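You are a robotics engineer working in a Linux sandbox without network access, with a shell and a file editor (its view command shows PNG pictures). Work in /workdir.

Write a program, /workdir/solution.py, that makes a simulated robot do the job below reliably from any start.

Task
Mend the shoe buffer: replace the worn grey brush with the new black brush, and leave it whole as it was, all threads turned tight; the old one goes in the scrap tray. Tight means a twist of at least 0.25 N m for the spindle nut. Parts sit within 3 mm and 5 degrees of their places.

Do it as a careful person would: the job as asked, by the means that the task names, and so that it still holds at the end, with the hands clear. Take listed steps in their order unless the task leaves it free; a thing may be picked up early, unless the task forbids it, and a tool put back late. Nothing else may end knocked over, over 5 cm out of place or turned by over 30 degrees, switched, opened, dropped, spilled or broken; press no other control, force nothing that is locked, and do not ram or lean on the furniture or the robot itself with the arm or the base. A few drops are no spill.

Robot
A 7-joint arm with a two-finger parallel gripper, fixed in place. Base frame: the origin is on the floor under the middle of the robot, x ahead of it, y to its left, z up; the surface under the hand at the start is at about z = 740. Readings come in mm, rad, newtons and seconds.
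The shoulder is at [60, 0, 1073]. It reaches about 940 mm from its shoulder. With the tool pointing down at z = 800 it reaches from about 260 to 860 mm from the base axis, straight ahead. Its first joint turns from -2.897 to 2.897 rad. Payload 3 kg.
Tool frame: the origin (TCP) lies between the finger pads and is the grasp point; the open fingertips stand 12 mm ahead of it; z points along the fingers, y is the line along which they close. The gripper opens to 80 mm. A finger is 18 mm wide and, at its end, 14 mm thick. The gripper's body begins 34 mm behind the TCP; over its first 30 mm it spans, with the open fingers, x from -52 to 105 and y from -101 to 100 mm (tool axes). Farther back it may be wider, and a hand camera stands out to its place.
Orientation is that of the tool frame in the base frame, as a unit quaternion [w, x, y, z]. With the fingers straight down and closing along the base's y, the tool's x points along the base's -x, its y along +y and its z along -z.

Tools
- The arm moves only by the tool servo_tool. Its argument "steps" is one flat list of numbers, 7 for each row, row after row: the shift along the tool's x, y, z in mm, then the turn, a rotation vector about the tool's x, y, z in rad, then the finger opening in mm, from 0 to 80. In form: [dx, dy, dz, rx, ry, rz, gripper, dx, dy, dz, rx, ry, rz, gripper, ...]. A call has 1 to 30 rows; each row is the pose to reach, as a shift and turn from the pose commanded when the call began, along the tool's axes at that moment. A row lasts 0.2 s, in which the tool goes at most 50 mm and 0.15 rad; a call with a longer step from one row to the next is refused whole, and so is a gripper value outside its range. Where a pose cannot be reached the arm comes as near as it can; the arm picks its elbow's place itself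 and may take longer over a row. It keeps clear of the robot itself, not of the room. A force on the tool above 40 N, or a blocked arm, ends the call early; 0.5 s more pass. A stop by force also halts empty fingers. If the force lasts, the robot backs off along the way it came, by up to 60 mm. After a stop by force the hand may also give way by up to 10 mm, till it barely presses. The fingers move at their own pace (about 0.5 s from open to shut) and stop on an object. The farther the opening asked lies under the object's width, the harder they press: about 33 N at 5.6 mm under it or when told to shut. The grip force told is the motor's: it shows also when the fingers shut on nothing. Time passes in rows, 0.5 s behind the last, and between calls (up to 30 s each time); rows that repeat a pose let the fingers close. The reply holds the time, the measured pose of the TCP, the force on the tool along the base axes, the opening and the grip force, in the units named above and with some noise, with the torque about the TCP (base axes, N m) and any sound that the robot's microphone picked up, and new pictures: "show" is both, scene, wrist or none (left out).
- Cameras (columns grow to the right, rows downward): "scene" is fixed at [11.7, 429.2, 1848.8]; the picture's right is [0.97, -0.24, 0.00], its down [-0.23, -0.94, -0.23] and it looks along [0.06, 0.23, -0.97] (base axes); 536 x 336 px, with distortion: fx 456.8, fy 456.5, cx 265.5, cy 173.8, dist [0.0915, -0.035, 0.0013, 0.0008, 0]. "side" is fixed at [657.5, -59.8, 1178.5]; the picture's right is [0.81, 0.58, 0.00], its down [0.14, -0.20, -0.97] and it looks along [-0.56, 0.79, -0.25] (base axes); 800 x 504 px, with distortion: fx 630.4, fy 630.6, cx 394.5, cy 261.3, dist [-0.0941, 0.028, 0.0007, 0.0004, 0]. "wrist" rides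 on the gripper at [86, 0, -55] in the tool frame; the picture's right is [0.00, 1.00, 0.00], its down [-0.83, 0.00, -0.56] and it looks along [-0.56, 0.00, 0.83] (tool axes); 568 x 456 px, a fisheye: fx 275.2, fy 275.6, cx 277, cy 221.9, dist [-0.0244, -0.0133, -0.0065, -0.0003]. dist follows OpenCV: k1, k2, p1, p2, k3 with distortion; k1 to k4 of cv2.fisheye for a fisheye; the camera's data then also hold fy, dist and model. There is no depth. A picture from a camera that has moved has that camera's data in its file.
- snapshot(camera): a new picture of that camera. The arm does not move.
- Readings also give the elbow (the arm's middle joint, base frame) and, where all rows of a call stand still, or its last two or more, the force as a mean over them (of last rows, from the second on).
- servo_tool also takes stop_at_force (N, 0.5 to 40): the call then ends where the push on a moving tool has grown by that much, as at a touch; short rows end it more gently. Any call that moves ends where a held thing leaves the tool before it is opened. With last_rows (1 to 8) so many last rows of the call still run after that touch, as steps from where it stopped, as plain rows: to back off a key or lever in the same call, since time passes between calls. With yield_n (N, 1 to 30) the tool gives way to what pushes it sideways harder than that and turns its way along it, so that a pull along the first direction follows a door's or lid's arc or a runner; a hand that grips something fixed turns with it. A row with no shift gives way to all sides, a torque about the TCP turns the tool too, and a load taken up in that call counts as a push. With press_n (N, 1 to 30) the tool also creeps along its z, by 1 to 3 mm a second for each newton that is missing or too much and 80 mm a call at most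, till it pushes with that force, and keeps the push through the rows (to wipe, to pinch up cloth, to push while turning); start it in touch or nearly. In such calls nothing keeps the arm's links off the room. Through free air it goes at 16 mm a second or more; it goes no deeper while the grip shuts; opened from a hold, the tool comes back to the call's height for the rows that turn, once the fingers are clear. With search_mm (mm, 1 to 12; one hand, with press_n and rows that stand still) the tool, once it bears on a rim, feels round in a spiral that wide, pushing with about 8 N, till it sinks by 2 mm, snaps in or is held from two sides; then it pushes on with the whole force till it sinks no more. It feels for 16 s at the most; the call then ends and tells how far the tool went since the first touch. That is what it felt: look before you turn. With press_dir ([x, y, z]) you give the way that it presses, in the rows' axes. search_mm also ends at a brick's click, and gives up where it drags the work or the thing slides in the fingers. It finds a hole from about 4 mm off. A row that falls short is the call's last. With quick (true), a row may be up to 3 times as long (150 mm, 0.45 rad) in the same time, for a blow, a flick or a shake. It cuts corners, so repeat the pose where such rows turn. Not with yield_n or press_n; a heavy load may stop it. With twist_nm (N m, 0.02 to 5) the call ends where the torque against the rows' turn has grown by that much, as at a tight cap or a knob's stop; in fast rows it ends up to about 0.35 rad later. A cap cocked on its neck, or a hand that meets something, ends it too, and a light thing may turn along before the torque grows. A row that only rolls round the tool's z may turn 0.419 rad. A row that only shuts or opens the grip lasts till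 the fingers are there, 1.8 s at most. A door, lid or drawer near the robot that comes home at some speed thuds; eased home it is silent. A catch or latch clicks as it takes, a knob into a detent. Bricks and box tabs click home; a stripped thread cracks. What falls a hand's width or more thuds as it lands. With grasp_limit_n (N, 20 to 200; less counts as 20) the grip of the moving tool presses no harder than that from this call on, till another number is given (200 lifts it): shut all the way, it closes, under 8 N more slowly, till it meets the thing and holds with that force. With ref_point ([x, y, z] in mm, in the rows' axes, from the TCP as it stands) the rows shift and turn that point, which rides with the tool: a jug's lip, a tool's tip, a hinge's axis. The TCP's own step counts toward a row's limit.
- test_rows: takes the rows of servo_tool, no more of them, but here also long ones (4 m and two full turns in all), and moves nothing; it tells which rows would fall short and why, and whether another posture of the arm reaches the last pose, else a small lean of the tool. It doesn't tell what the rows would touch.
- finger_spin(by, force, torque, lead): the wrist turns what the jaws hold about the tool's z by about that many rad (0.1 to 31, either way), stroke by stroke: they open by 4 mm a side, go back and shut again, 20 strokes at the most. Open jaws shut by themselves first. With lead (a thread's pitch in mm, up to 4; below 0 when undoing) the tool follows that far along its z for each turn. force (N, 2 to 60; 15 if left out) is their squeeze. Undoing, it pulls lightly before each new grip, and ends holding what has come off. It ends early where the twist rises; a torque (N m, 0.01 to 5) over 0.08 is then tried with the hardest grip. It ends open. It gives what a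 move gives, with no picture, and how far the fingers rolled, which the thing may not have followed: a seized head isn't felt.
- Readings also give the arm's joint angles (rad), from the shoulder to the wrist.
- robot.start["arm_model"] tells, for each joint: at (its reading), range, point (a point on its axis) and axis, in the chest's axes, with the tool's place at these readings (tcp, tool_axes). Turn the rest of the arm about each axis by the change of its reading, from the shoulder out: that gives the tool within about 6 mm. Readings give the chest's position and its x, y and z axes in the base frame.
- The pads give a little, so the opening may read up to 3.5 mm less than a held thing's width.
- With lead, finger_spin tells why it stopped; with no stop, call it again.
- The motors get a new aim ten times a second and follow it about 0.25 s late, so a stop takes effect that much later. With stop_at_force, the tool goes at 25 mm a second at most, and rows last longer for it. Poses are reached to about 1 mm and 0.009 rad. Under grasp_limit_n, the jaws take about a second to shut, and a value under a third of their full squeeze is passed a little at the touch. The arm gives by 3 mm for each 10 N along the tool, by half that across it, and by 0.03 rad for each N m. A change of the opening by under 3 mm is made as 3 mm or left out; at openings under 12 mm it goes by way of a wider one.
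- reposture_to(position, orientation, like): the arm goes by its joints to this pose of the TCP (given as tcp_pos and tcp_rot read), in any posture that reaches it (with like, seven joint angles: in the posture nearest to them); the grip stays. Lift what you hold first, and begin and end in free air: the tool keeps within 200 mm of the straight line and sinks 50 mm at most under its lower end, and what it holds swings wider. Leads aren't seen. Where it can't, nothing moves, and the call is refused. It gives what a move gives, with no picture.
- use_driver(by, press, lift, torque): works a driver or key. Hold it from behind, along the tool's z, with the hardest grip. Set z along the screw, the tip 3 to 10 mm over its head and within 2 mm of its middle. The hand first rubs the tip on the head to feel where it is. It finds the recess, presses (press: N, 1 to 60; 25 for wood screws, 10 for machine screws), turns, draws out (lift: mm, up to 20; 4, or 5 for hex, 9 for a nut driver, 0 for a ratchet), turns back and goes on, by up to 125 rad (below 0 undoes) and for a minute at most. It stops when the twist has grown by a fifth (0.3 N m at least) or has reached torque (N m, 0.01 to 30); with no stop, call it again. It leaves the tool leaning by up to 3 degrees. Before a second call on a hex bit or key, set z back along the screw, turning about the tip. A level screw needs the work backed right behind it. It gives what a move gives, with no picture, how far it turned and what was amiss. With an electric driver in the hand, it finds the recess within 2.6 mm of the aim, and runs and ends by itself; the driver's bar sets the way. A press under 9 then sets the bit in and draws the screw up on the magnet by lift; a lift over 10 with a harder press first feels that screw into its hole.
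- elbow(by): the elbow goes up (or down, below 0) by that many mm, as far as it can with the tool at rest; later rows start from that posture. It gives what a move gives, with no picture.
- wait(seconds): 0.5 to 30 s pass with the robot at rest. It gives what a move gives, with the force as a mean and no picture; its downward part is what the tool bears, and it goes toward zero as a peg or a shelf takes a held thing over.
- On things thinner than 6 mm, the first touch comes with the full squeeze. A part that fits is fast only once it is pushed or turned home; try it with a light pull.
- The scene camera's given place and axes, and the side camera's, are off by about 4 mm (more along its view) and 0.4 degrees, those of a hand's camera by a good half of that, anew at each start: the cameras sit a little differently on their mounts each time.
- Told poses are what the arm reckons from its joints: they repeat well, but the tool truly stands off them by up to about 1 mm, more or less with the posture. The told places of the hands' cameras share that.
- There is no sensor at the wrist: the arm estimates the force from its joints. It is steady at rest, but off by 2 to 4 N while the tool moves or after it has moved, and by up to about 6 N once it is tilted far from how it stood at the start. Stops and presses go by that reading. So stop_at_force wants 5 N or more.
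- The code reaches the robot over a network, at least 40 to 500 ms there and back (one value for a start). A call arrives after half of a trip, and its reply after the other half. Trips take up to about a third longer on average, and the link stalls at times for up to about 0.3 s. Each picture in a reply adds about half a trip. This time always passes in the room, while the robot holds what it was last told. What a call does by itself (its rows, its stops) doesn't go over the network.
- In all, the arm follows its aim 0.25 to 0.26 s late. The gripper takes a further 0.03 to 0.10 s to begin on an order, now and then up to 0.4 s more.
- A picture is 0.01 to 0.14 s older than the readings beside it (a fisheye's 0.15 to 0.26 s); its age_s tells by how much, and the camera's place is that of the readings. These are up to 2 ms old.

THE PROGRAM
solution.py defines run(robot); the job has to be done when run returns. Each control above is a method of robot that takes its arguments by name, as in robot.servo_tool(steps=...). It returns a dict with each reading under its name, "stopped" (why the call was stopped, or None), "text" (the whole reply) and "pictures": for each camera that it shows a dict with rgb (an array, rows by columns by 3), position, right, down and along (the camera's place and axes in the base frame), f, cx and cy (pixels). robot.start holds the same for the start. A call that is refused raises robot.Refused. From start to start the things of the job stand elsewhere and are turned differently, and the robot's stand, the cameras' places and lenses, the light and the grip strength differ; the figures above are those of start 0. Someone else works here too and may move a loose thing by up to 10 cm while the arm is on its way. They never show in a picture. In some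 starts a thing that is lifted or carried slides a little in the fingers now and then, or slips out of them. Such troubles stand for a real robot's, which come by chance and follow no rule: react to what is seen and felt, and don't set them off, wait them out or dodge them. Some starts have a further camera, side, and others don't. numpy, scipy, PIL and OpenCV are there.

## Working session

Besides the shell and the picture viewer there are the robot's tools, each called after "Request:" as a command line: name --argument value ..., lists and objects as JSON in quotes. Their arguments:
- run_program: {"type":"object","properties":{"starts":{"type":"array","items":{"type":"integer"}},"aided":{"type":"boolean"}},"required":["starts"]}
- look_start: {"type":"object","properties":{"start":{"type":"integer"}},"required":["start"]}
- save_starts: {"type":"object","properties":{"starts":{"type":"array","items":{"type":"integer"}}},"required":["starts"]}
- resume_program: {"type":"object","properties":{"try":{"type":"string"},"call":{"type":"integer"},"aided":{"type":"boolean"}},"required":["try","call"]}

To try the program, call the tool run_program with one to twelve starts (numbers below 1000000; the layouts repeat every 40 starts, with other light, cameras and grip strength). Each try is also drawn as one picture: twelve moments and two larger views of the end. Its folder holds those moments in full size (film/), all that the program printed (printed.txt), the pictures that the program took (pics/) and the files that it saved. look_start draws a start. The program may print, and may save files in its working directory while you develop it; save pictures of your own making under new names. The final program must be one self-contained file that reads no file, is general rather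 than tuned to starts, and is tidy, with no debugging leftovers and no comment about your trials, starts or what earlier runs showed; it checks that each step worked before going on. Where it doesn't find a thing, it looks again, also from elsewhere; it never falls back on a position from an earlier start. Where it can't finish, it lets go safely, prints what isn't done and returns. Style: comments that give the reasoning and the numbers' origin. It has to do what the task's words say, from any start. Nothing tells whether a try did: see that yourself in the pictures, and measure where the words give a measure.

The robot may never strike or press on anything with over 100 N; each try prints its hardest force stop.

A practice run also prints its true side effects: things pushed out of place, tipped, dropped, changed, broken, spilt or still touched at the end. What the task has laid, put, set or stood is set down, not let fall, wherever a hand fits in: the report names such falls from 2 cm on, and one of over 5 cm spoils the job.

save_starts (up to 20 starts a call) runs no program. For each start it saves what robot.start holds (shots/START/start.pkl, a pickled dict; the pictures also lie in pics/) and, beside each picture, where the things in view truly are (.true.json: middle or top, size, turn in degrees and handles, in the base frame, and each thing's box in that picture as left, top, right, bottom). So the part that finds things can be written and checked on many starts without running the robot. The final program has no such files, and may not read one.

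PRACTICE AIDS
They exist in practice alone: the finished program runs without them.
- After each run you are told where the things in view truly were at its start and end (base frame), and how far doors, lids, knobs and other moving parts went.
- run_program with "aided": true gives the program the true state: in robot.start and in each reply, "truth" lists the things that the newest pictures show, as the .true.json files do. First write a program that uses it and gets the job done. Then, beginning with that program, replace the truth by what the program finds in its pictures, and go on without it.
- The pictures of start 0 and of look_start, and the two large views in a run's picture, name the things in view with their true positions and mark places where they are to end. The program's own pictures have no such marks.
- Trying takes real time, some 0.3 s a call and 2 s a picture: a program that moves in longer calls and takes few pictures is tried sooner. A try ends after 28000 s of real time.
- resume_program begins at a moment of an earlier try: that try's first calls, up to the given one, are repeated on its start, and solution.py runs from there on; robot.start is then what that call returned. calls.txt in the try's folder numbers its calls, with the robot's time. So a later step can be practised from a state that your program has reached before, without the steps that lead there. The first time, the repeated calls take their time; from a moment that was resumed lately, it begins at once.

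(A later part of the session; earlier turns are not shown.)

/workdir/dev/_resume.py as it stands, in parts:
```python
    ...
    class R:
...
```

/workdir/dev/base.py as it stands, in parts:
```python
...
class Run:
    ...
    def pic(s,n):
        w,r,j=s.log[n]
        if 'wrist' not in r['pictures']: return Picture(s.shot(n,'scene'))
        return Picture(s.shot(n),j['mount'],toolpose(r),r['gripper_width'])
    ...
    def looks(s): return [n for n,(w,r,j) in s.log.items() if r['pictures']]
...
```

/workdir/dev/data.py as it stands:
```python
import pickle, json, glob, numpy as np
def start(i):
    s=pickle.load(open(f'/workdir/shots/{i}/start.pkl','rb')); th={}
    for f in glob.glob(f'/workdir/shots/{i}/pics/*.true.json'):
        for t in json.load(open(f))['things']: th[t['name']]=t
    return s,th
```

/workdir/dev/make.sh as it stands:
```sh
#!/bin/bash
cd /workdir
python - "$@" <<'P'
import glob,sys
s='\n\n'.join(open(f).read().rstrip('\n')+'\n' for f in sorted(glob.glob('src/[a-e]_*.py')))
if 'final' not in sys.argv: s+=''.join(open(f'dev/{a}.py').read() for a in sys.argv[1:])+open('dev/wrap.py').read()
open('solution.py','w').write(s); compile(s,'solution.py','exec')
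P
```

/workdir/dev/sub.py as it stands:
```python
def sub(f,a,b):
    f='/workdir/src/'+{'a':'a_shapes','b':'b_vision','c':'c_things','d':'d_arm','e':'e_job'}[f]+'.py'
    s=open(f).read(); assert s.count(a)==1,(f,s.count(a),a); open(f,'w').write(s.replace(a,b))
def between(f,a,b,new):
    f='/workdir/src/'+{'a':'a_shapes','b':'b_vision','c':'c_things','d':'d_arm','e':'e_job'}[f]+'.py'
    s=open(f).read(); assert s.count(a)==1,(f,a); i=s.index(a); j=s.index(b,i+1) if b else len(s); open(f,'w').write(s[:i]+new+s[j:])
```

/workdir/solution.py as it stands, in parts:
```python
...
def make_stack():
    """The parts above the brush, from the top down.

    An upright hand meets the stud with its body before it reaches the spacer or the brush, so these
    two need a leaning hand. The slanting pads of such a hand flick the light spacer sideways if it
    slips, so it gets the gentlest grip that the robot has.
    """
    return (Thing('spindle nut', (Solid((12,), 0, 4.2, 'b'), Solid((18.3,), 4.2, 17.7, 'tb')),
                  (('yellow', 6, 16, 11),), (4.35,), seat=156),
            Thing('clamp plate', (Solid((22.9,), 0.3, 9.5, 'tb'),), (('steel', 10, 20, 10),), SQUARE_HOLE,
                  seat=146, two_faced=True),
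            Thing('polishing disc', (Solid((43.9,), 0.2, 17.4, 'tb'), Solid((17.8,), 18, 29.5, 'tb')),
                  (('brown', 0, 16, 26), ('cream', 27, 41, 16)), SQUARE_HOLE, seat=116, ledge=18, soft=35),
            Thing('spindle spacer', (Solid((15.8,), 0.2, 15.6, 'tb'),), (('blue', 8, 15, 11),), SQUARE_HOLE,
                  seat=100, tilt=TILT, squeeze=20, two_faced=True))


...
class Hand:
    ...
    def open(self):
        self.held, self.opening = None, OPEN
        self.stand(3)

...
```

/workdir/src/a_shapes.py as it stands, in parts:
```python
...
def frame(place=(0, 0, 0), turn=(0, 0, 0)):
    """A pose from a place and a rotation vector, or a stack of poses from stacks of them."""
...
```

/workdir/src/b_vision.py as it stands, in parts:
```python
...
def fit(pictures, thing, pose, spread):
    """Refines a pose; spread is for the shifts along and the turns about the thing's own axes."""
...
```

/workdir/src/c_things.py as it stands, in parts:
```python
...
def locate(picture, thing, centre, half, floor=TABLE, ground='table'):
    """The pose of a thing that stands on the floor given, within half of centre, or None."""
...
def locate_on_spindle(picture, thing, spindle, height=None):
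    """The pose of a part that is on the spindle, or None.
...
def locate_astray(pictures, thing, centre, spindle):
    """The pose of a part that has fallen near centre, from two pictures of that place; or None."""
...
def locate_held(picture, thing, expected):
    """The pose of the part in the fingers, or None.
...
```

Request:
resume_program --try "028_start20" --call 118 --aided true

```text
start 20: the program ran to its end; ended at 501 s after 14 calls; force stops 0; side effects: none; picture: runs/031_start20/film.png
truly, at the start (base frame, mm): black brush middle [800.0, -50.0, 759.0], turned -11.0 degrees; polishing disc middle [690.0, 180.0, 871.0], turned -90.0 degrees; clamp plate middle [690.0, 180.0, 891.0], turned -90.0 degrees; spindle nut middle [690.0, 180.0, 905.0], turned -90.0 degrees; worn grey brush middle [690.0, 180.0, 821.0], turned -90.0 degrees; scrap top [615.0, -10.0, 744.0], turned -90.0 degrees; scrap tray middle [615.0, -10.0, 752.0], turned -90.0 degrees
truly, at the end (base frame, mm): black brush middle [800.0, -50.0, 759.0], turned -11.0 degrees; spindle spacer middle [690.0, 361.0, 748.0], turned -62.0 degrees; polishing disc middle [457.0, 534.0, 755.0], turned -94.0 degrees; clamp plate middle [510.0, 301.0, 745.0], turned -135.0 degrees; spindle nut middle [539.0, 210.0, 749.0], turned -16.0 degrees; worn grey brush middle [617.0, -9.0, 763.0], turned -104.0 degrees; scrap top [615.0, -10.0, 744.0], turned -90.0 degrees
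  belly (np.float32(0.5480848), array([443., 552.]))
  belly [446.6 545.7 740.1] 0.5446428571428571
  shut 0.0 ([457.0, 534.0, 754.0], 1)
Stopped end of the experiment
```

```bash
cd /workdir; cat runs/031_start20/trace.txt | cut -c1-200; ls runs/031_start20/pics; cat dev/m.py
```

```text
       plan 2 feasible 1 best 0.00 0.1s
  1 470.4 experiment.belly_of.look_at.go.travel [ 450.3  399.  1059.7] az -134 t 0.2 F [-3.9 -0.4 -0.1] w 69.8 |  
  2 471.4 experiment.belly_of.look_at.look.look [ 450.2  399.1 1059.8] az -134 t 0.1 F [-3.6 -0.5  0.2] w 69.8 |  
       plan 48 feasible 23 best 0.09 0.2s
  3 474.3 experiment.belly_of.go.travel [442.4 552.3 944.7] az -105 t -0.1 F [-0.7  0.2  0.8] w 69.8 |  
  4 475.4 experiment.belly_of.look [442.6 552.1 945. ] az -105 t -0.2 F [-0.8  0.3  0.4] w 69.8 |  
       plan 48 feasible 17 best 0.19 0.2s
  5 480.0 experiment.chord.travel [420.3 573.  944.8] az -45 t 45.1 F [-0.9  0.7 -1.8] w 79.8 |  
  6 481.9 experiment.chord.travel [419.8 572.  807.8] az -45 t 45.1 F [-0.3 -0.1 -3. ] w 79.8 |  
  7 483.0 experiment.chord.look [419.8 572.1 808.2] az -45 t 45.1 F [-0.1 -0.1 -3.3] w 79.8 |  
  8 487.4 experiment.chord.feel [419.8 572.8 763.2] az -45 t 44.7 F [-0.4  0.5 -1.5] w 79.8 |  
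  9 488.4 experiment.chord.look [419.8 572.7 763.2] az -45 t 44.7 F [ 0.   0.4 -1.4] w 79.8 |  
 10 490.8 experiment.chord.shut [420.4 572.9 764.8] az -45 t 45.0 F [0.8 1.9 2.4] w 0.0 |  
 11 491.9 experiment.chord.look [420.3 572.8 764.6] az -45 t 44.9 F [0.7 2.1 2.2] w 0.0 |  
 12 494.4 experiment.chord.rise.open [420.  572.9 764.8] az -45 t 44.7 F [ 0.7  1.3 -3.1] w 69.6 |  
 13 498.7 experiment.chord.rise.travel [419.8 573.2 942.9] az -45 t 44.8 F [ 0.9 -0.1 -3.1] w 69.6 |  
 14 500.4 withdraw.travel [ 420.   573.5 1020.5] az -45 t 44.8 F [-1.3 -0.6 -2.2] w 69.6 |  
cpu 1 s
143_wrist.json
143_wrist.png
145_wrist.json
145_wrist.png
148_wrist.json
148_wrist.png
151_wrist.json
151_wrist.png
153_wrist.json
153_wrist.png
155_wrist.json
155_wrist.png
import sys,glob,cv2,numpy as np
run=sys.argv[1]; ims=[]
for n in sys.argv[2:]:
    f=glob.glob(f'/workdir/runs/{run}/pics/{int(n):03d}_*.png')[0]; im=cv2.imread(f); im=cv2.resize(im,(426,342)); cv2.putText(im,n,(5,22),0,.8,(255,255,255),2); ims.append(im)
while len(ims)%4: ims.append(ims[0]*0)
cv2.imwrite('/tmp/m.png',np.vstack([np.hstack(ims[i:i+4]) for i in range(0,len(ims),4)]))
```

View /workdir/runs/031_start20/film.png

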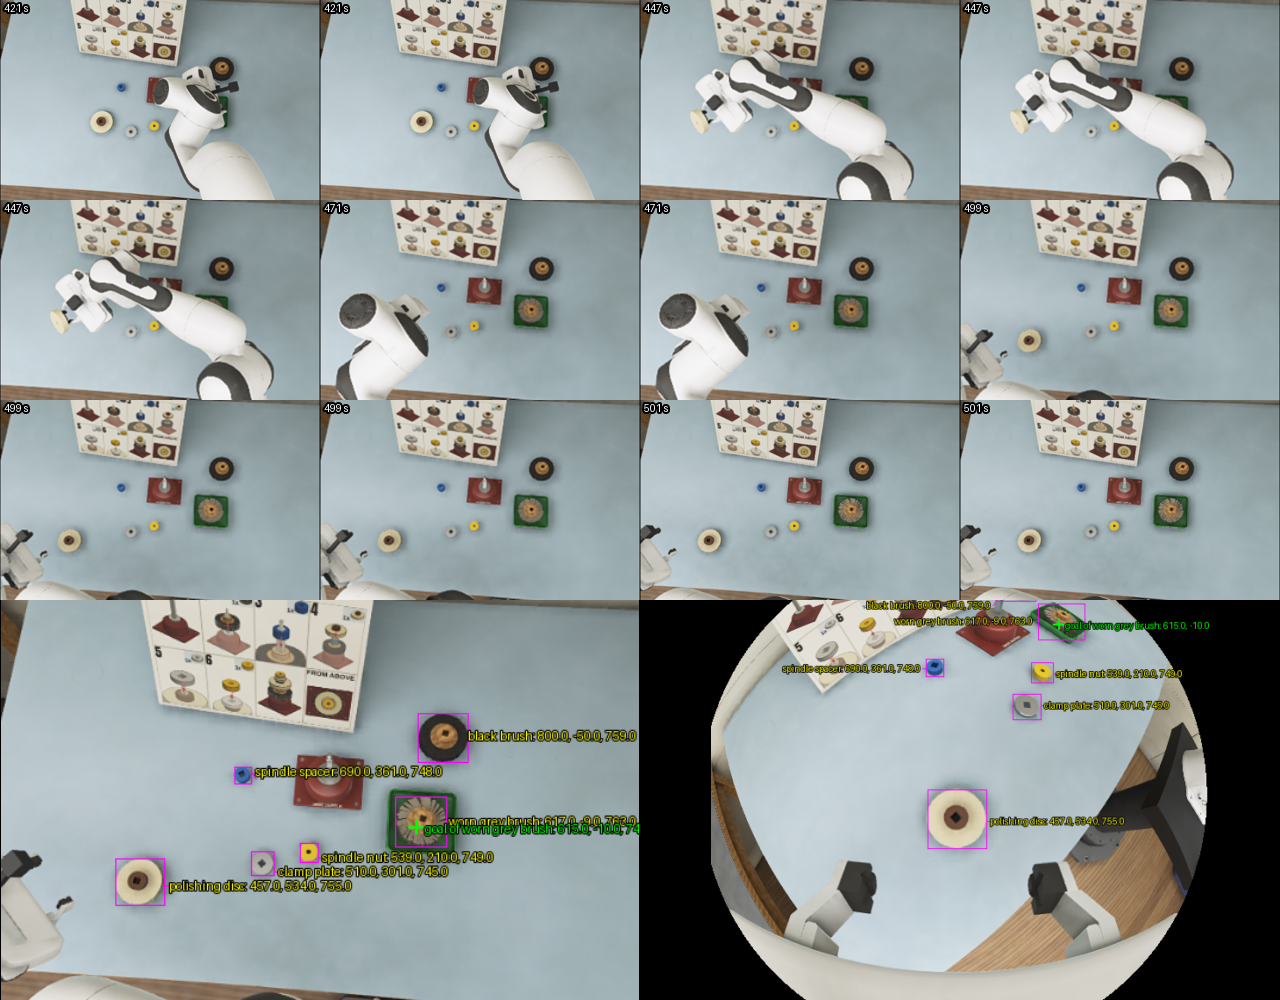

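```bash
cd /workdir; python dev/m.py 031_start20 143 145 148 151; sed -n 105,150p runs/028_start20/calls.txt | cut -c1-140; head -40 runs/028_start20/trace.txt | cut -c1-170; cat runs/028_start20/printed.txt
```

```text
105 429.9 s servo_tool
106 430.9 s servo_tool
107 435.4 s servo_tool
108 437.4 s servo_tool
109 441.6 s servo_tool
110 447.3 s servo_tool
111 448.4 s servo_tool
112 454.5 s servo_tool
113 455.5 s servo_tool
114 458.5 s servo_tool
115 459.6 s servo_tool
116 462.6 s servo_tool
117 467.3 s servo_tool
118 468.5 s servo_tool
       plan 48 feasible 22 best 0.14 0.2s
  1 426.8 experiment.travel [538.2 422.7 967.5] az -30 t 44.7 F [-0.1 -0.6 -2. ] w 70.0 |  
  2 429.9 experiment.close_in.travel [538.9 421.9 819.3] az -30 t 45.0 F [-1.2  1.8 -1.8] w 70.0 |  
  3 430.9 experiment.close_in.relocate.look.look [539.  421.8 819.5] az -30 t 45.0 F [-0.6  1.4 -2.4] w 70.0 |  
       locate polishing disc [540.  420.4 740.4] lean 0.1 share 0.99 err [0.  0.4 0.4] yaw -0.5 true tilt 0
  4 435.4 experiment.close_in.feel [538.  421.8 775.3] az -30 t 45.0 F [-2.4  1.  -3.7] w 70.0 |  
  5 437.4 experiment.shut [538.  421.7 775.2] az -30 t 45.0 F [-2.1  1.2 -3.1] w 29.5 |  
  6 441.6 experiment.rise.travel [537.7 421.2 966.8] az -30 t 45.0 F [ 2.2  1.  -3.7] w 29.4 |  
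       plan 384 feasible 44 best 0.27 1.0s
  7 447.3 experiment.turn_over.carry.travel [511.5 480.6 967.5] az -45 t -74.5 F [-0.9  0.5  0. ] w 29.4 |  
  8 448.4 experiment.turn_over.look [511.4 480.7 967.4] az -45 t -74.4 F [-0.8  0.5  0.3] w 29.4 |  
  9 454.5 experiment.turn_over.feel [510.  481.8 843.9] az -45 t -74.6 F [0.9 0.8 5.6] w 29.3 |  
 10 455.5 experiment.turn_over.look [510.1 481.8 844.2] az -45 t -74.6 F [0.9 0.6 5.9] w 29.3 |  
 11 458.5 experiment.turn_over [510.1 481.8 844.2] az -45 t -74.6 F [0.9 0.6 6.1] w 79.8 |  
 12 459.6 experiment.turn_over.look [510.1 481.8 844.2] az -45 t -74.6 F [1.  0.7 6.5] w 79.8 |  
 13 462.6 experiment.turn_over.rise.travel [509.4 481.9 945.2] az -45 t -74.6 F [-2.1  2.9  3. ] w 79.8 |  
       plan 2 feasible 1 best 0.35 0.1s
 14 467.3 experiment.turn_over.look_at.go.travel [ 441.9  407.7 1059.7] az -133 t -0.3 F [0.2 0.5 2.3] w 79.8 |  
 15 468.5 experiment.turn_over.look_at.look.look [ 441.9  407.7 1059.6] az -133 t -0.3 F [0.2 0.6 2.4] w 79.8 |  
Traceback (most recent call last):
  File "solution.py", line 1588, in run
    _run(Proxy())
    ~~~~^^^^^^^^^
  File "solution.py", line 1482, in run
    experiment(job)
    ~~~~~~~~~~^^^^^
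  File "solution.py", line 1512, in experiment
    xy = np.array(t['centre'][:2]); part.pose, part.place = standing(xy, TABLE), 'astray'
                  ~^^^^^^^^^^
TypeError: 'NoneType' object is not subscriptable

cpu 2 s
polishing disc
  turned ([498.0, 494.0, 975.0], 118) 29.4
  down ([496.0, 495.0, 853.0], 119) [510.1 481.8 844.2] 29.3
  lies None
Traceback (most recent call last):
  File "solution.py", line 1588, in run
    _run(Proxy())
    ~~~~^^^^^^^^^
  File "solution.py", line 1482, in run
    experiment(job)
    ~~~~~~~~~~^^^^^
  File "solution.py", line 1512, in experiment
    xy = np.array(t['centre'][:2]); part.pose, part.place = standing(xy, TABLE), 'astray'
                  ~^^^^^^^^^^
TypeError: 'NoneType' object is not subscriptable
```

View /tmp/m.png

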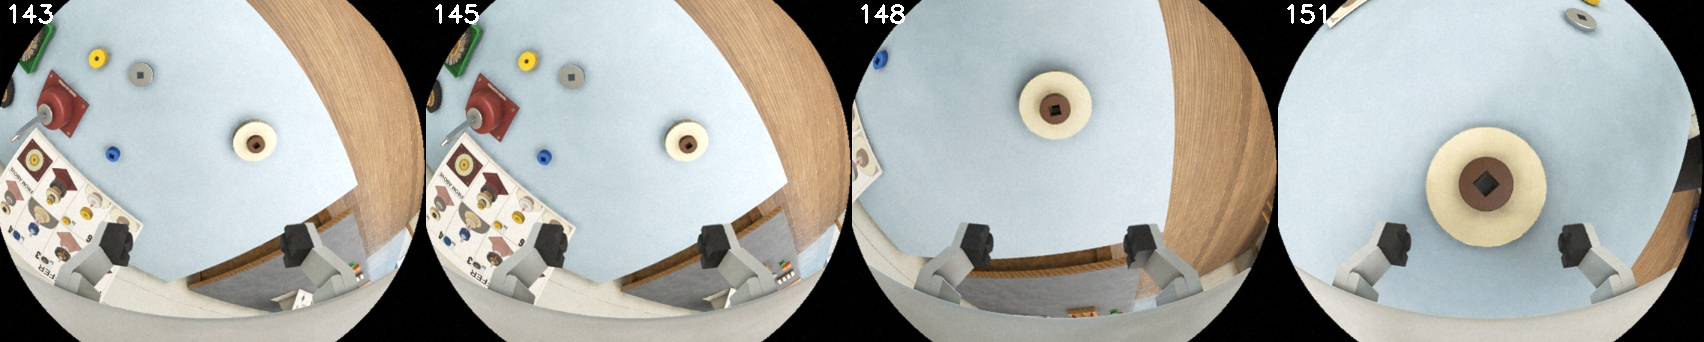

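```bash
cd /workdir; tail -45 runs/027_start21/trace.txt | cut -c1-210; cat runs/027_start21/printed.txt | head
```

```text
       plan 48 feasible 0 best inf 0.1s
       plan 48 feasible 5 best 0.56 0.1s
197 657.0 search.examine.go.travel [841.6 -39.6 965.2] az -180 t -0.1 F [-1.  -0.5 -0.7] w 70.1 |  
198 657.9 search.examine.look.look [841.6 -40.1 965.4] az -180 t -0.1 F [-0.9 -0.5 -0.5] w 70.1 |  
       plan 42 feasible 0 best inf 0.0s
       plan 38 feasible 0 best inf 0.1s
       plan 46 feasible 7 best 0.09 0.1s
199 660.0 search.examine.go.travel [747.9 -90.4 965. ] az -165 t 0.0 F [ 0.3 -0.6 -0.2] w 70.1 |  
200 660.9 search.examine.look.look [748.1 -90.1 964.8] az -165 t 0.1 F [ 0.2 -0.6 -0.1] w 70.1 |  
       locate black brush [937.4 -37.4 740.2] lean 0.0 share 0.96 err [1.4 1.6 0.2] yaw 0.3 true tilt 0
Traceback (most recent call last):
  File "solution.py", line 1518, in run
    _run(Proxy())
    ~~~~^^^^^^^^^
  File "solution.py", line 1454, in run
    job.work(Picture(robot.start['pictures']['scene']))
    ~~~~~~~~^^^^^^^^^^^^^^^^^^^^^^^^^^^^^^^^^^^^^^^^^^^
  File "solution.py", line 1429, in work
    self.step(scene)
    ~~~~~~~~~^^^^^^^
  File "solution.py", line 1417, in step
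    self.search(lost[0])
    ~~~~~~~~~~~^^^^^^^^^
  File "solution.py", line 1074, in search
    if self.examine(thing, xy):
       ~~~~~~~~~~~~^^^^^^^^^^^
  File "solution.py", line 1094, in examine
    pose = locate_astray(pictures, thing, xy, self.base.pose)
  File "solution.py", line 514, in locate_astray
    guesses = [locate(pictures[0], thing, centre, 60), *tumbled(pictures, rims, centre)]
                                                        ~~~~~~~^^^^^^^^^^^^^^^^^^^^^^^^
  File "solution.py", line 506, in tumbled
    merit = merits(pictures, thing, poses, expected=0.4)
  File "solution.py", line 350, in merits
    merit = merit + (picture.contrast(*picture.normals(in_camera, *outline)) - expected).sum(1)
                     ~~~~~~~~~~~~~~~~^^^^^^^^^^^^^^^^^^^^^^^^^^^^^^^^^^^^^^^
  File "solution.py", line 291, in contrast
    one, other = sample(self.rgb, at + across), sample(self.rgb, at - across)
                 ~~~~~~^^^^^^^^^^^^^^^^^^^^^^^
  File "solution.py", line 213, in sample
    flat = pixels.reshape(-1, pixels.shape[-2], 2).astype(np.float32)
           ~~~~~~~~~~~~~~^^^^^^^^^^^^^^^^^^^^^^^^^
ValueError: cannot reshape array of size 0 into shape (0,2)

cpu 52 s
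Setback: the spindle nut has left the fingers
Setback: the spindle nut has left the fingers
Setback: the black brush is not where it was
"solution.py", line 350, in merits
    merit = merit + (picture.contrast(*picture.normals(in_camera, *outline)) - expected).sum(1)
                     ~~~~~~~~~~~~~~~~^^^^^^^^^^^^^^^^^^^^^^^^^^^^^^^^^^^^^^^
  File "solution.py", line 291, in contrast
    one, other = sample(self.rgb, at + across), sample(self.rgb, at - across)
                 ~~~~~~^^^^^^^^^^^^^^^^^^^^^^^
  File "solution.py", line 213, in sample
```

```bash
cd /workdir; sed -n 185,215p runs/027_start21/calls.txt; grep -n "^19[0-9]\|^18[5-9]\|SETBACK" runs/027_start21/trace.txt | cut -c1-170; python dev/mkresume.py 027_start21 196; tail -3 solution.py
```

```text
185 630.9 s servo_tool
186 631.9 s servo_tool
187 635.1 s servo_tool
188 636.0 s servo_tool
189 637.4 s servo_tool
190 640.3 s servo_tool
191 641.2 s servo_tool
192 644.4 s servo_tool
193 647.9 s servo_tool
194 650.9 s reposture_to
195 653.5 s servo_tool
196 654.4 s servo_tool
197 657.0 s servo_tool
198 657.9 s servo_tool
199 660.0 s servo_tool
200 660.9 s servo_tool
53:  SETBACK the spindle nut has left the fingers
109:  SETBACK the spindle nut has left the fingers
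266:185 630.9 move.scrap.lay.rise.travel [713.5 -12.2 945.3] az 75 t 45.0 F [ 2.4 -0.6  2.1] w 70.1 |  
267:186 631.9 move.scrap.look [713.5 -12.3 945.2] az 75 t 45.0 F [ 2.4 -0.5  2.1] w 70.1 |  
271:187 635.1 move.take.approach.travel [891.   28.9 973.2] az 56 t 45.2 F [ 2.7 -1.5  2.4] w 70.1 |  
272:188 636.0 move.take.approach.relocate.look.look [891.   28.7 973.2] az 56 t 45.3 F [ 2.6 -1.5  2.5] w 70.1 |  
274:189 637.4 move.take.approach.close_in.settle.travel [889.1  27.4 973.3] az 56 t 45.0 F [ 2.4 -1.3  2.9] w 70.1 |  
275:190 640.3 move.take.approach.close_in.travel [889.1  27.5 825.4] az 56 t 45.0 F [1.  0.3 3.5] w 70.1 |  
276:191 641.2 move.take.approach.close_in.relocate.look.look [889.2  27.5 825.6] az 56 t 45.0 F [1.  0.3 3.5] w 70.1 |  
279:  SETBACK the black brush is not where it was
280:192 644.4 rise.travel [888.7  27.6 945.5] az 56 t 45.0 F [1.2 0.4 2.3] w 70.1 |  
282:193 647.9 search.likely_places.look_at.go_home.travel [ 539.6   18.5 1099.6] az 56 t 44.9 F [ 2.3 -0.7  2.2] w 70.1 |  
283:194 650.9 search.likely_places.look_at.go_home.reposture [ 540.    17.3 1099.8] az -178 t 0.2 F [0.7 0.2 0.4] w 70.1 |  
285:195 653.5 search.likely_places.look_at.go.travel [ 759.7   23.9 1061. ] az -178 t -0.0 F [ 0.6 -0.8 -0.2] w 70.1 |  
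286:196 654.4 search.likely_places.look_at.look.look [ 759.5   23.9 1061.3] az -178 t -0.1 F [ 0.6 -0.7 -0.2] w 70.1 |  
289:197 657.0 search.examine.go.travel [841.6 -39.6 965.2] az -180 t -0.1 F [-1.  -0.5 -0.7] w 70.1 |  
290:198 657.9 search.examine.look.look [841.6 -40.1 965.4] az -180 t -0.1 F [-0.9 -0.5 -0.5] w 70.1 |  
294:199 660.0 search.examine.go.travel [747.9 -90.4 965. ] az -165 t 0.0 F [ 0.3 -0.6 -0.2] w 70.1 |  
    finally:
        say('cpu %.0f s' % (time.process_time() - t00))
        pickle.dump(dict(start=strip(robot.start), log=log), open('log.pkl', 'wb'))
```

Request:
resume_program --try "027_start21" --call 196 --aided true

```text
start 21: the program ran to its end; ended at 1083 s after 115 calls; force stops 0; side effects: none; picture: runs/032_start21/film.png
truly, at the start (base frame, mm): black brush middle [890.0, 30.0, 759.0], turned -83.0 degrees; polishing disc middle [790.0, 180.0, 871.0], turned -90.0 degrees; clamp plate middle [790.0, 180.0, 891.0], turned -90.0 degrees; spindle nut middle [790.0, 180.0, 905.0], turned -90.0 degrees; worn grey brush middle [790.0, 180.0, 821.0], turned -90.0 degrees; scrap top [715.0, -10.0, 744.0], turned -90.0 degrees; scrap tray middle [715.0, -10.0, 752.0], turned -90.0 degrees
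truly, at the end (base frame, mm): black brush middle [790.0, 180.0, 821.0], turned -90.0 degrees; polishing disc middle [790.0, 180.0, 871.0], turned -90.0 degrees; clamp plate middle [790.0, 180.0, 891.0], turned -90.0 degrees; spindle nut middle [790.0, 180.0, 905.0], turned 148.0 degrees; worn grey brush middle [715.0, -9.0, 763.0], turned -90.0 degrees; scrap top [715.0, -10.0, 744.0], turned -90.0 degrees; scrap tray middle [715.0, -10.0, 752.0], turned -90.0 degrees; shoe buffer leaflet middle [1097.0, 162.0, 873.0], turned -87.0 degrees
Done
```

```bash
cd /workdir; dev/make.sh final; wc -l solution.py; awk 'length>120{print FILENAME": "FNR}' solution.py; python -m pyflakes solution.py 2>&1 | head; cat dev/base.py; grep -n "SETBACK\|search" runs/032_start21/trace.txt | cut -c1-150 | head -20
```

```text
1461 solution.py
python3.13: No module named pyflakes
import sys,pickle,time,glob; sys.path.insert(0,'/workdir/dev')
exec(''.join(open(f).read() for f in sorted(glob.glob('/workdir/src/[a-e]_*.py'))))
exec(open('/workdir/dev/t1.py').read().split("if __name__")[0].split('\n',2)[2])
from data import start
def load(k,run='012'):
    log=pickle.load(open(f'runs/{run}_start{k}/log.pkl','rb')); T={t['name']:t for t in log[0][1]['truth']}
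    return log,T
def views(log,mount=np.eye(4)): return [Picture(r['pictures']['wrist'],mount,toolpose(r),r['gripper_width']) for t,r in log if t=='v']
class Run:
    def __init__(s,name):
        s.dir=glob.glob(f'/workdir/runs/{name}*')[0] if '_' not in name else f'/workdir/runs/{name}'; d=pickle.load(open(s.dir+'/log.pkl','rb')); s.start=d['start']; s.log={n:(w,r,j) for n,w,r,j in d['log']}
    def shot(s,n,cam='wrist'):
        r=s.start if n==0 else s.log[n][1]
        files=sorted(glob.glob(f'{s.dir}/pics/*_{cam}.png'),key=lambda f:int(f.split('/')[-1].split('_')[0]))
        order=[0]+[k for k,(w,q,j) in s.log.items() if cam in q['pictures']]
        return dict(r['pictures'][cam],rgb=cv2.imread(files[order.index(n)])[...,::-1].copy())
    def pic(s,n):
        w,r,j=s.log[n]
        if 'wrist' not in r['pictures']: return Picture(s.shot(n,'scene'))
        return Picture(s.shot(n),j['mount'],toolpose(r),r['gripper_width'])
    def truth(s,n,name): return next((t for t in s.log[n][1].get('truth',[]) if t['name']==name),None)
    def looks(s): return [n for n,(w,r,j) in s.log.items() if r['pictures']]
nut,plate,disc,spacer=make_stack(); worn=make_brush('worn grey brush','grey'); fresh=make_brush('black brush','black'); tray=make_tray()
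THING={t.name:t for t in (nut,plate,disc,spacer,worn,fresh,tray)}
def rebuild(R,n):
    class F: start=R.start
    job=Job(F); w,r,j=R.log[n]; job.hand.note(r); job.hand.mount=j['mount']; job.base.pose=j['base']; job.grip=j['grip']
    for t in (*job.parts,job.tray):
        t.pose,t.place=j['poses'][t.name]
        if t.name==j['held']: job.hand.held=t
    ns=[k for k in R.looks() if R.log[k][0].startswith('survey') and 'search' not in R.log[k][0]][-5:]
    pics=[Picture(R.shot(0,'scene'))]+[Picture(R.shot(k),j['mount'],toolpose(R.log[k][1]),80) for k in ns]
    job.fixtures=[*ROBOT,locate_leaflet(pics,job.base.pose)]; job.spots=bare_spots(pics,job.base.xy); job.pics=pics
    return job
def overlay(job,p):
    im=p.lens['rgb'].copy()
    for q in p.project(np.c_[job.spots,np.full(len(job.spots),740)]): cv2.circle(im,tuple(q.round().astype(int)),1,(255,0,0),-1)
    cv2.polylines(im,[p.project(apply(job.fixtures[-1].pose,np.array([[-207,-151,0],[207,-151,0],[207,151,0],[-207,151,0.]]))).round().astype(np.int32)],True,(255,0,255),2)
    return im
2:  1 656.0 search.likely_places.look_at.go.travel [ 759.7   24.7 1060. ] az -178 t -0.1 F [ 0.9 -0.4 -0.1] w 70.1 |  
3:  2 657.0 search.likely_places.look_at.look.look [ 759.7   24.7 1060. ] az -178 t -0.1 F [ 0.9 -0.5  0. ] w 70.1 |  
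6:  3 660.0 search.examine.go.travel [841.1 -39.3 964.2] az 180 t -0.2 F [-0.1 -0.4 -0.3] w 70.1 |  
7:  4 660.9 search.examine.look.look [841.1 -39.1 964.6] az 180 t -0.2 F [-0.2 -0.5 -0.1] w 70.1 |  
11:  5 663.3 search.examine.go.travel [748.2 -91.7 965.4] az -165 t 0.2 F [ 0.  -0.3  0.6] w 70.1 |  
12:  6 664.2 search.examine.look.look [748.4 -91.6 965.3] az -165 t 0.3 F [ 0.1 -0.3  0.6] w 70.1 |  
```

```bash
cd /workdir; cat > dev/fuzz.py <<'E'
import sys,random,traceback,warnings; sys.path.insert(0,'/workdir/dev')
from base import *
from multiprocessing import Pool
names=[d.split('/')[-1] for d in glob.glob('/workdir/runs/027_*')]
def one(seed):
    rnd=random.Random(seed); R=Run(rnd.choice(names))
    L=[n for n in R.looks() if 'wrist' in R.log[n][1]['pictures'] and R.log[n][2]['base'] is not None]
    i=rnd.randrange(len(L)-1); ps=[R.pic(L[i]),R.pic(L[i+1])]
    thing=rnd.choice([nut,plate,disc,spacer,worn,fresh]); base=R.log[L[i]][2]['base']
    xy=ps[0].tool[:2,3]+np.array([rnd.uniform(-250,250),rnd.uniform(-250,250)])*rnd.choice([0.1,1,2])
    out=[]
    for f in (lambda:locate_astray(ps,thing,xy,base),lambda:locate(ps[0],thing,xy,130),lambda:locate(ps[0],tray,xy,130),lambda:locate_on_spindle(ps[0],thing,base),lambda:locate_held(ps[0],thing,ps[0].tool@frame((0,0,10),(np.pi+rnd.uniform(-1,1)*0,rnd.uniform(-1.6,1.6),0))),lambda:fit([ps[0]],thing,frame((*xy,760),(rnd.uniform(-2,2),rnd.uniform(-2,2),0)),(1,1,1,.02,.02,.1))):
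        try: f()
        except Exception: out.append(traceback.format_exc()[-700:])
    return out
if __name__=='__main__':
    with Pool(int(sys.argv[2])) as p:
        res=p.map(one,range(int(sys.argv[1])))
    errs=[e for r in res for e in r]; print(len(res),'cases',len(errs),'errors')
    for e in list(dict.fromkeys(errs))[:5]: print(e)
E
nproc; OMP_NUM_THREADS=1 OPENBLAS_NUM_THREADS=1 timeout 560 python dev/fuzz.py 160 $(nproc) 2>&1 | tail -60
```

```text
2
160 cases 0 errors
```

```bash
cd /workdir; python - <<'E'
exec(open('/workdir/dev/sub.py').read())
sub('c',"""two need a leaning hand. The slanting pads of such a hand flick the light spacer sideways if it
    slips, so it gets the gentlest grip that the robot has.""","""two need a leaning hand. Slanting pads that squeeze hard could flick the light spacer sideways, so it
    gets the gentlest grip that the robot has.""")
E
dev/make.sh final; cp solution.py candidate_033.py; tail -12 solution.py
```

```text
                return


def run(robot):
    job = Job(robot)
    try:
        job.work(Picture(robot.start['pictures']['scene']))
        print('Done: the black brush is on, the nut is tight and the worn brush is in the tray.')
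    except Stuck as reason:
        left = ', '.join(f'{part.name} to the {goal}' for part, goal in job.moves())
        print(f'Stopped, since {reason}. Not done: {left}, and tightening the nut.')
    job.withdraw()
```

Request:
run_program --starts '[2002,2005,2008,2011,2014,2017,2020,2023,2026,2029,2032,2035]' --aided false

```text
start 2002: the program ran to its end; ended at 813 s after 215 calls; force stops 0; side effects: none; picture: runs/033_start2002/film.png
truly, at the start (base frame, mm): black brush middle [605.0, -543.0, 759.0], turned 59.0 degrees; spindle spacer middle [651.0, -325.0, 848.0], turned -135.0 degrees; polishing disc middle [651.0, -325.0, 871.0], turned -135.0 degrees; clamp plate middle [651.0, -325.0, 891.0], turned -135.0 degrees; spindle nut middle [651.0, -325.0, 905.0], turned -135.0 degrees; worn grey brush middle [651.0, -325.0, 821.0], turned -135.0 degrees; scrap top [463.0, -407.0, 744.0], turned -135.0 degrees
truly, at the end (base frame, mm): black brush middle [651.0, -325.0, 821.0], turned 45.0 degrees; spindle spacer middle [651.0, -325.0, 848.0], turned -135.0 degrees; polishing disc middle [651.0, -325.0, 871.0], turned -135.0 degrees; clamp plate middle [651.0, -326.0, 891.0], turned -135.0 degrees; spindle nut middle [651.0, -325.0, 905.0], turned -66.0 degrees; worn grey brush middle [464.0, -407.0, 763.0], turned -133.0 degrees; scrap top [463.0, -407.0, 744.0], turned -135.0 degrees; shoe buffer leaflet middle [886.0, -390.0, 873.0], turned -138.0 degrees; scrap tray middle [463.0, -407.0, 752.0], turned -135.0 degrees
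Setback: the polishing disc has left the fingers
Setback: the black brush is not where it was
Done: the black brush is on, the nut is tight and the worn brush is in the tray.

start 2005: the program ran to its end; ended at 847 s after 225 calls; force stops 0; side effects: none; picture: runs/033_start2005/film.png
truly, at the start (base frame, mm): black brush middle [749.0, 262.0, 759.0], turned -109.0 degrees; polishing disc middle [640.0, 380.0, 871.0], turned -90.0 degrees; clamp plate middle [640.0, 380.0, 891.0], turned -90.0 degrees; spindle nut middle [640.0, 380.0, 905.0], turned -90.0 degrees; worn grey brush middle [640.0, 380.0, 821.0], turned -90.0 degrees; scrap top [565.0, 190.0, 744.0], turned -90.0 degrees; scrap tray middle [565.0, 190.0, 752.0], turned -90.0 degrees
truly, at the end (base frame, mm): black brush middle [640.0, 380.0, 821.0], turned -90.0 degrees; polishing disc middle [640.0, 380.0, 871.0], turned -90.0 degrees; clamp plate middle [640.0, 380.0, 891.0], turned -90.0 degrees; spindle nut middle [640.0, 380.0, 905.0], turned -47.0 degrees; worn grey brush middle [565.0, 190.0, 763.0], turned -118.0 degrees; scrap top [565.0, 190.0, 744.0], turned -90.0 degrees; scrap tray middle [565.0, 190.0, 752.0], turned -90.0 degrees; shoe buffer leaflet middle [941.0, 460.0, 873.0], turned -86.0 degrees
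Setback: the polishing disc has left the fingers
Done: the black brush is on, the nut is tight and the worn brush is in the tray.

start 2008: the program ran to its end; ended at 907 s after 222 calls; force stops 0; side effects: none; picture: runs/033_start2008/film.png
truly, at the start (base frame, mm): black brush middle [870.0, -36.0, 759.0], turned -131.0 degrees; spindle spacer middle [740.0, 180.0, 848.0], turned -90.0 degrees; polishing disc middle [740.0, 180.0, 871.0], turned -90.0 degrees; clamp plate middle [740.0, 180.0, 891.0], turned -90.0 degrees; spindle nut middle [740.0, 180.0, 905.0], turned -90.0 degrees; worn grey brush middle [740.0, 180.0, 821.0], turned -90.0 degrees; scrap top [665.0, -10.0, 744.0], turned -90.0 degrees
truly, at the end (base frame, mm): black brush middle [740.0, 180.0, 821.0], turned -180.0 degrees; spindle spacer middle [740.0, 180.0, 848.0], turned -90.0 degrees; polishing disc middle [740.0, 180.0, 871.0], turned -91.0 degrees; clamp plate middle [740.0, 180.0, 891.0], turned -91.0 degrees; spindle nut middle [740.0, 180.0, 905.0], turned -95.0 degrees; worn grey brush middle [666.0, -12.0, 763.0], turned -105.0 degrees; scrap top [665.0, -10.0, 744.0], turned -90.0 degrees; shoe buffer leaflet middle [985.0, 304.0, 873.0], turned -79.0 degrees; scrap tray middle [665.0, -10.0, 752.0], turned -90.0 degrees
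Setback: the spindle nut has left the fingers
Done: the black brush is on, the nut is tight and the worn brush is in the tray.

start 2011: the program ran to its end; ended at 777 s after 208 calls; force stops 0; side effects: none; picture: runs/033_start2011/film.png
truly, at the start (base frame, mm): black brush middle [837.0, 10.0, 759.0], turned -33.0 degrees; polishing disc middle [740.0, 180.0, 871.0], turned -90.0 degrees; clamp plate middle [740.0, 180.0, 891.0], turned -90.0 degrees; spindle nut middle [740.0, 180.0, 905.0], turned -90.0 degrees; worn grey brush middle [740.0, 180.0, 821.0], turned -90.0 degrees; scrap top [665.0, -10.0, 744.0], turned -90.0 degrees
truly, at the end (base frame, mm): black brush middle [740.0, 180.0, 821.0], turned -89.0 degrees; polishing disc middle [740.0, 180.0, 871.0], turned -90.0 degrees; clamp plate middle [740.0, 180.0, 891.0], turned -90.0 degrees; spindle nut middle [740.0, 180.0, 905.0], turned -125.0 degrees; worn grey brush middle [667.0, -11.0, 763.0], turned -120.0 degrees; scrap top [665.0, -10.0, 744.0], turned -90.0 degrees; scrap tray middle [665.0, -10.0, 752.0], turned -90.0 degrees; shoe buffer leaflet middle [1034.0, 274.0, 873.0], turned -87.0 degrees
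Done: the black brush is on, the nut is tight and the worn brush is in the tray.

start 2014: the program ran to its end; ended at 838 s after 206 calls; force stops 0; side effects: none; picture: runs/033_start2014/film.png
truly, at the start (base frame, mm): black brush middle [765.0, 33.0, 759.0], turned 168.0 degrees; polishing disc middle [690.0, 180.0, 871.0], turned -90.0 degrees; clamp plate middle [690.0, 180.0, 891.0], turned -90.0 degrees; spindle nut middle [690.0, 180.0, 905.0], turned -90.0 degrees; worn grey brush middle [690.0, 180.0, 821.0], turned -90.0 degrees; scrap top [615.0, -10.0, 744.0], turned -90.0 degrees; scrap tray middle [615.0, -10.0, 752.0], turned -90.0 degrees
truly, at the end (base frame, mm): black brush middle [690.0, 180.0, 821.0], turned 180.0 degrees; polishing disc middle [690.0, 180.0, 871.0], turned -90.0 degrees; clamp plate middle [690.0, 180.0, 891.0], turned -90.0 degrees; spindle nut middle [690.0, 180.0, 905.0], turned -63.0 degrees; worn grey brush middle [617.0, -11.0, 763.0], turned -105.0 degrees; scrap top [615.0, -10.0, 744.0], turned -90.0 degrees; shoe buffer leaflet middle [965.0, 141.0, 873.0], turned -94.0 degrees; scrap tray middle [615.0, -10.0, 752.0], turned -90.0 degrees
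Done: the black brush is on, the nut is tight and the worn brush is in the tray.

start 2017: the program ran to its end; ended at 800 s after 214 calls; force stops 0; side effects: none; picture: runs/033_start2017/film.png
truly, at the start (base frame, mm): black brush middle [724.0, 66.0, 759.0], turned 16.0 degrees; polishing disc middle [640.0, 280.0, 871.0], turned -90.0 degrees; clamp plate middle [640.0, 280.0, 891.0], turned -90.0 degrees; spindle nut middle [640.0, 280.0, 905.0], turned -90.0 degrees; worn grey brush middle [640.0, 280.0, 821.0], turned -90.0 degrees; scrap top [565.0, 90.0, 744.0], turned -90.0 degrees; scrap tray middle [565.0, 90.0, 752.0], turned -90.0 degrees
truly, at the end (base frame, mm): black brush middle [640.0, 280.0, 821.0], turned 1.0 degrees; polishing disc middle [640.0, 280.0, 871.0], turned -90.0 degrees; clamp plate middle [640.0, 280.0, 891.0], turned -90.0 degrees; spindle nut middle [640.0, 280.0, 905.0], turned -84.0 degrees; worn grey brush middle [567.0, 90.0, 763.0], turned -135.0 degrees; scrap top [565.0, 90.0, 744.0], turned -90.0 degrees; scrap tray middle [565.0, 90.0, 752.0], turned -90.0 degrees; shoe buffer leaflet middle [923.0, 392.0, 873.0], turned -88.0 degrees
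Done: the black brush is on, the nut is tight and the worn brush is in the tray.

start 2020: the program ran to its end; ended at 835 s after 210 calls; force stops 0; side effects: none; picture: runs/033_start2020/film.png
truly, at the start (base frame, mm): black brush middle [800.0, -50.0, 759.0], turned -11.0 degrees; polishing disc middle [690.0, 180.0, 871.0], turned -90.0 degrees; clamp plate middle [690.0, 180.0, 891.0], turned -90.0 degrees; spindle nut middle [690.0, 180.0, 905.0], turned -90.0 degrees; worn grey brush middle [690.0, 180.0, 821.0], turned -90.0 degrees; scrap top [615.0, -10.0, 744.0], turned -90.0 degrees; scrap tray middle [615.0, -10.0, 752.0], turned -90.0 degrees
truly, at the end (base frame, mm): black brush middle [690.0, 180.0, 821.0], turned -1.0 degrees; polishing disc middle [690.0, 180.0, 871.0], turned -90.0 degrees; clamp plate middle [690.0, 180.0, 891.0], turned -90.0 degrees; spindle nut middle [690.0, 180.0, 905.0], turned -129.0 degrees; worn grey brush middle [616.0, -11.0, 763.0], turned -105.0 degrees; scrap top [615.0, -10.0, 744.0], turned -90.0 degrees; shoe buffer leaflet middle [916.0, 337.0, 873.0], turned -95.0 degrees; scrap tray middle [615.0, -10.0, 752.0], turned -90.0 degrees
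Done: the black brush is on, the nut is tight and the worn brush is in the tray.

start 2023: the program ran to its end; ended at 773 s after 211 calls; force stops 0; side effects: none; picture: runs/033_start2023/film.png
truly, at the start (base frame, mm): black brush middle [811.0, 68.0, 759.0], turned -177.0 degrees; spindle spacer middle [690.0, 280.0, 848.0], turned -90.0 degrees; polishing disc middle [690.0, 280.0, 871.0], turned -90.0 degrees; clamp plate middle [690.0, 280.0, 891.0], turned -90.0 degrees; spindle nut middle [690.0, 280.0, 905.0], turned -90.0 degrees; worn grey brush middle [690.0, 280.0, 821.0], turned -90.0 degrees; scrap top [615.0, 90.0, 744.0], turned -90.0 degrees
truly, at the end (base frame, mm): black brush middle [690.0, 280.0, 821.0], turned -180.0 degrees; spindle spacer middle [690.0, 280.0, 848.0], turned -90.0 degrees; polishing disc middle [690.0, 280.0, 871.0], turned -90.0 degrees; clamp plate middle [690.0, 280.0, 891.0], turned -91.0 degrees; spindle nut middle [690.0, 280.0, 905.0], turned -46.0 degrees; worn grey brush middle [617.0, 91.0, 763.0], turned -105.0 degrees; scrap top [615.0, 90.0, 744.0], turned -90.0 degrees; shoe buffer leaflet middle [901.0, 417.0, 873.0], turned -77.0 degrees; scrap tray middle [615.0, 90.0, 752.0], turned -90.0 degrees
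Done: the black brush is on, the nut is tight and the worn brush is in the tray.

start 2026: the program ran to its end; ended at 866 s after 216 calls; force stops 0; side effects: none; picture: runs/033_start2026/film.png
truly, at the start (base frame, mm): black brush middle [860.0, 90.0, 759.0], turned -159.0 degrees; spindle spacer middle [790.0, 230.0, 848.0], turned -90.0 degrees; polishing disc middle [790.0, 230.0, 871.0], turned -90.0 degrees; clamp plate middle [790.0, 230.0, 891.0], turned -90.0 degrees; spindle nut middle [790.0, 230.0, 905.0], turned -90.0 degrees; worn grey brush middle [790.0, 230.0, 821.0], turned -90.0 degrees; scrap top [715.0, 40.0, 744.0], turned -90.0 degrees
truly, at the end (base frame, mm): black brush middle [790.0, 230.0, 821.0], turned -180.0 degrees; spindle spacer middle [790.0, 230.0, 848.0], turned -89.0 degrees; polishing disc middle [790.0, 231.0, 871.0], turned -89.0 degrees; clamp plate middle [790.0, 230.0, 891.0], turned -90.0 degrees; spindle nut middle [790.0, 230.0, 905.0], turned -74.0 degrees; worn grey brush middle [716.0, 40.0, 763.0], turned -120.0 degrees; scrap top [715.0, 40.0, 744.0], turned -90.0 degrees; scrap tray middle [715.0, 40.0, 752.0], turned -90.0 degrees; shoe buffer leaflet middle [1098.0, 217.0, 873.0], turned -92.0 degrees
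Done: the black brush is on, the nut is tight and the worn brush is in the tray.

start 2029: the program ran to its end; ended at 815 s after 222 calls; force stops 0; side effects: none; picture: runs/033_start2029/film.png
truly, at the start (base frame, mm): black brush middle [794.0, -198.0, 759.0], turned 95.0 degrees; polishing disc middle [690.0, 130.0, 871.0], turned -90.0 degrees; clamp plate middle [690.0, 130.0, 891.0], turned -90.0 degrees; spindle nut middle [690.0, 130.0, 905.0], turned -90.0 degrees; worn grey brush middle [690.0, 130.0, 821.0], turned -90.0 degrees; scrap top [615.0, -60.0, 744.0], turned -90.0 degrees
truly, at the end (base frame, mm): black brush middle [690.0, 130.0, 821.0], turned 90.0 degrees; polishing disc middle [690.0, 130.0, 871.0], turned -90.0 degrees; clamp plate middle [690.0, 130.0, 891.0], turned -90.0 degrees; spindle nut middle [690.0, 130.0, 905.0], turned -16.0 degrees; worn grey brush middle [616.0, -61.0, 763.0], turned -108.0 degrees; scrap top [615.0, -60.0, 744.0], turned -90.0 degrees; scrap tray middle [615.0, -60.0, 752.0], turned -90.0 degrees; shoe buffer leaflet middle [946.0, 278.0, 873.0], turned -100.0 degrees
Setback: the spindle nut has left the fingers
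Done: the black brush is on, the nut is tight and the worn brush is in the tray.

start 2032: the program ran to its end; ended at 886 s after 234 calls; force stops 0; side effects: none; picture: runs/033_start2032/film.png
truly, at the start (base frame, mm): black brush middle [746.0, 344.0, 759.0], turned 22.0 degrees; polishing disc middle [640.0, 380.0, 871.0], turned -90.0 degrees; clamp plate middle [640.0, 380.0, 891.0], turned -90.0 degrees; spindle nut middle [640.0, 380.0, 905.0], turned -90.0 degrees; worn grey brush middle [640.0, 380.0, 821.0], turned -90.0 degrees; scrap top [679.0, 116.0, 744.0], turned -102.0 degrees
truly, at the end (base frame, mm): black brush middle [640.0, 380.0, 821.0], turned -1.0 degrees; polishing disc middle [640.0, 380.0, 871.0], turned -90.0 degrees; clamp plate middle [640.0, 380.0, 891.0], turned -89.0 degrees; spindle nut middle [640.0, 380.0, 905.0], turned -130.0 degrees; worn grey brush middle [682.0, 117.0, 763.0], turned -120.0 degrees; scrap top [679.0, 116.0, 744.0], turned -102.0 degrees; shoe buffer leaflet middle [958.0, 394.0, 873.0], turned -89.0 degrees; scrap tray middle [679.0, 116.0, 752.0], turned -102.0 degrees
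Setback: the black brush needs another grip
Setback: the polishing disc has been moved
Done: the black brush is on, the nut is tight and the worn brush is in the tray.

start 2035: the program ran to its end; ended at 820 s after 212 calls; force stops 0; side effects: none; picture: runs/033_start2035/film.png
truly, at the start (base frame, mm): black brush middle [881.0, 42.0, 759.0], turned 18.0 degrees; polishing disc middle [790.0, 230.0, 871.0], turned -90.0 degrees; clamp plate middle [790.0, 230.0, 891.0], turned -90.0 degrees; spindle nut middle [790.0, 230.0, 905.0], turned -90.0 degrees; worn grey brush middle [790.0, 230.0, 821.0], turned -90.0 degrees; scrap top [715.0, 40.0, 744.0], turned -90.0 degrees
truly, at the end (base frame, mm): black brush middle [790.0, 230.0, 821.0], turned 0.0 degrees; polishing disc middle [790.0, 230.0, 871.0], turned -90.0 degrees; clamp plate middle [790.0, 230.0, 891.0], turned -90.0 degrees; spindle nut middle [790.0, 230.0, 905.0], turned 172.0 degrees; worn grey brush middle [717.0, 41.0, 763.0], turned -120.0 degrees; scrap top [715.0, 40.0, 744.0], turned -90.0 degrees; scrap tray middle [715.0, 40.0, 752.0], turned -90.0 degrees; shoe buffer leaflet middle [1107.0, 250.0, 873.0], turned -91.0 degrees
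Setback: the spindle spacer has left the fingers
Done: the black brush is on, the nut is tight and the worn brush is in the tray.
```

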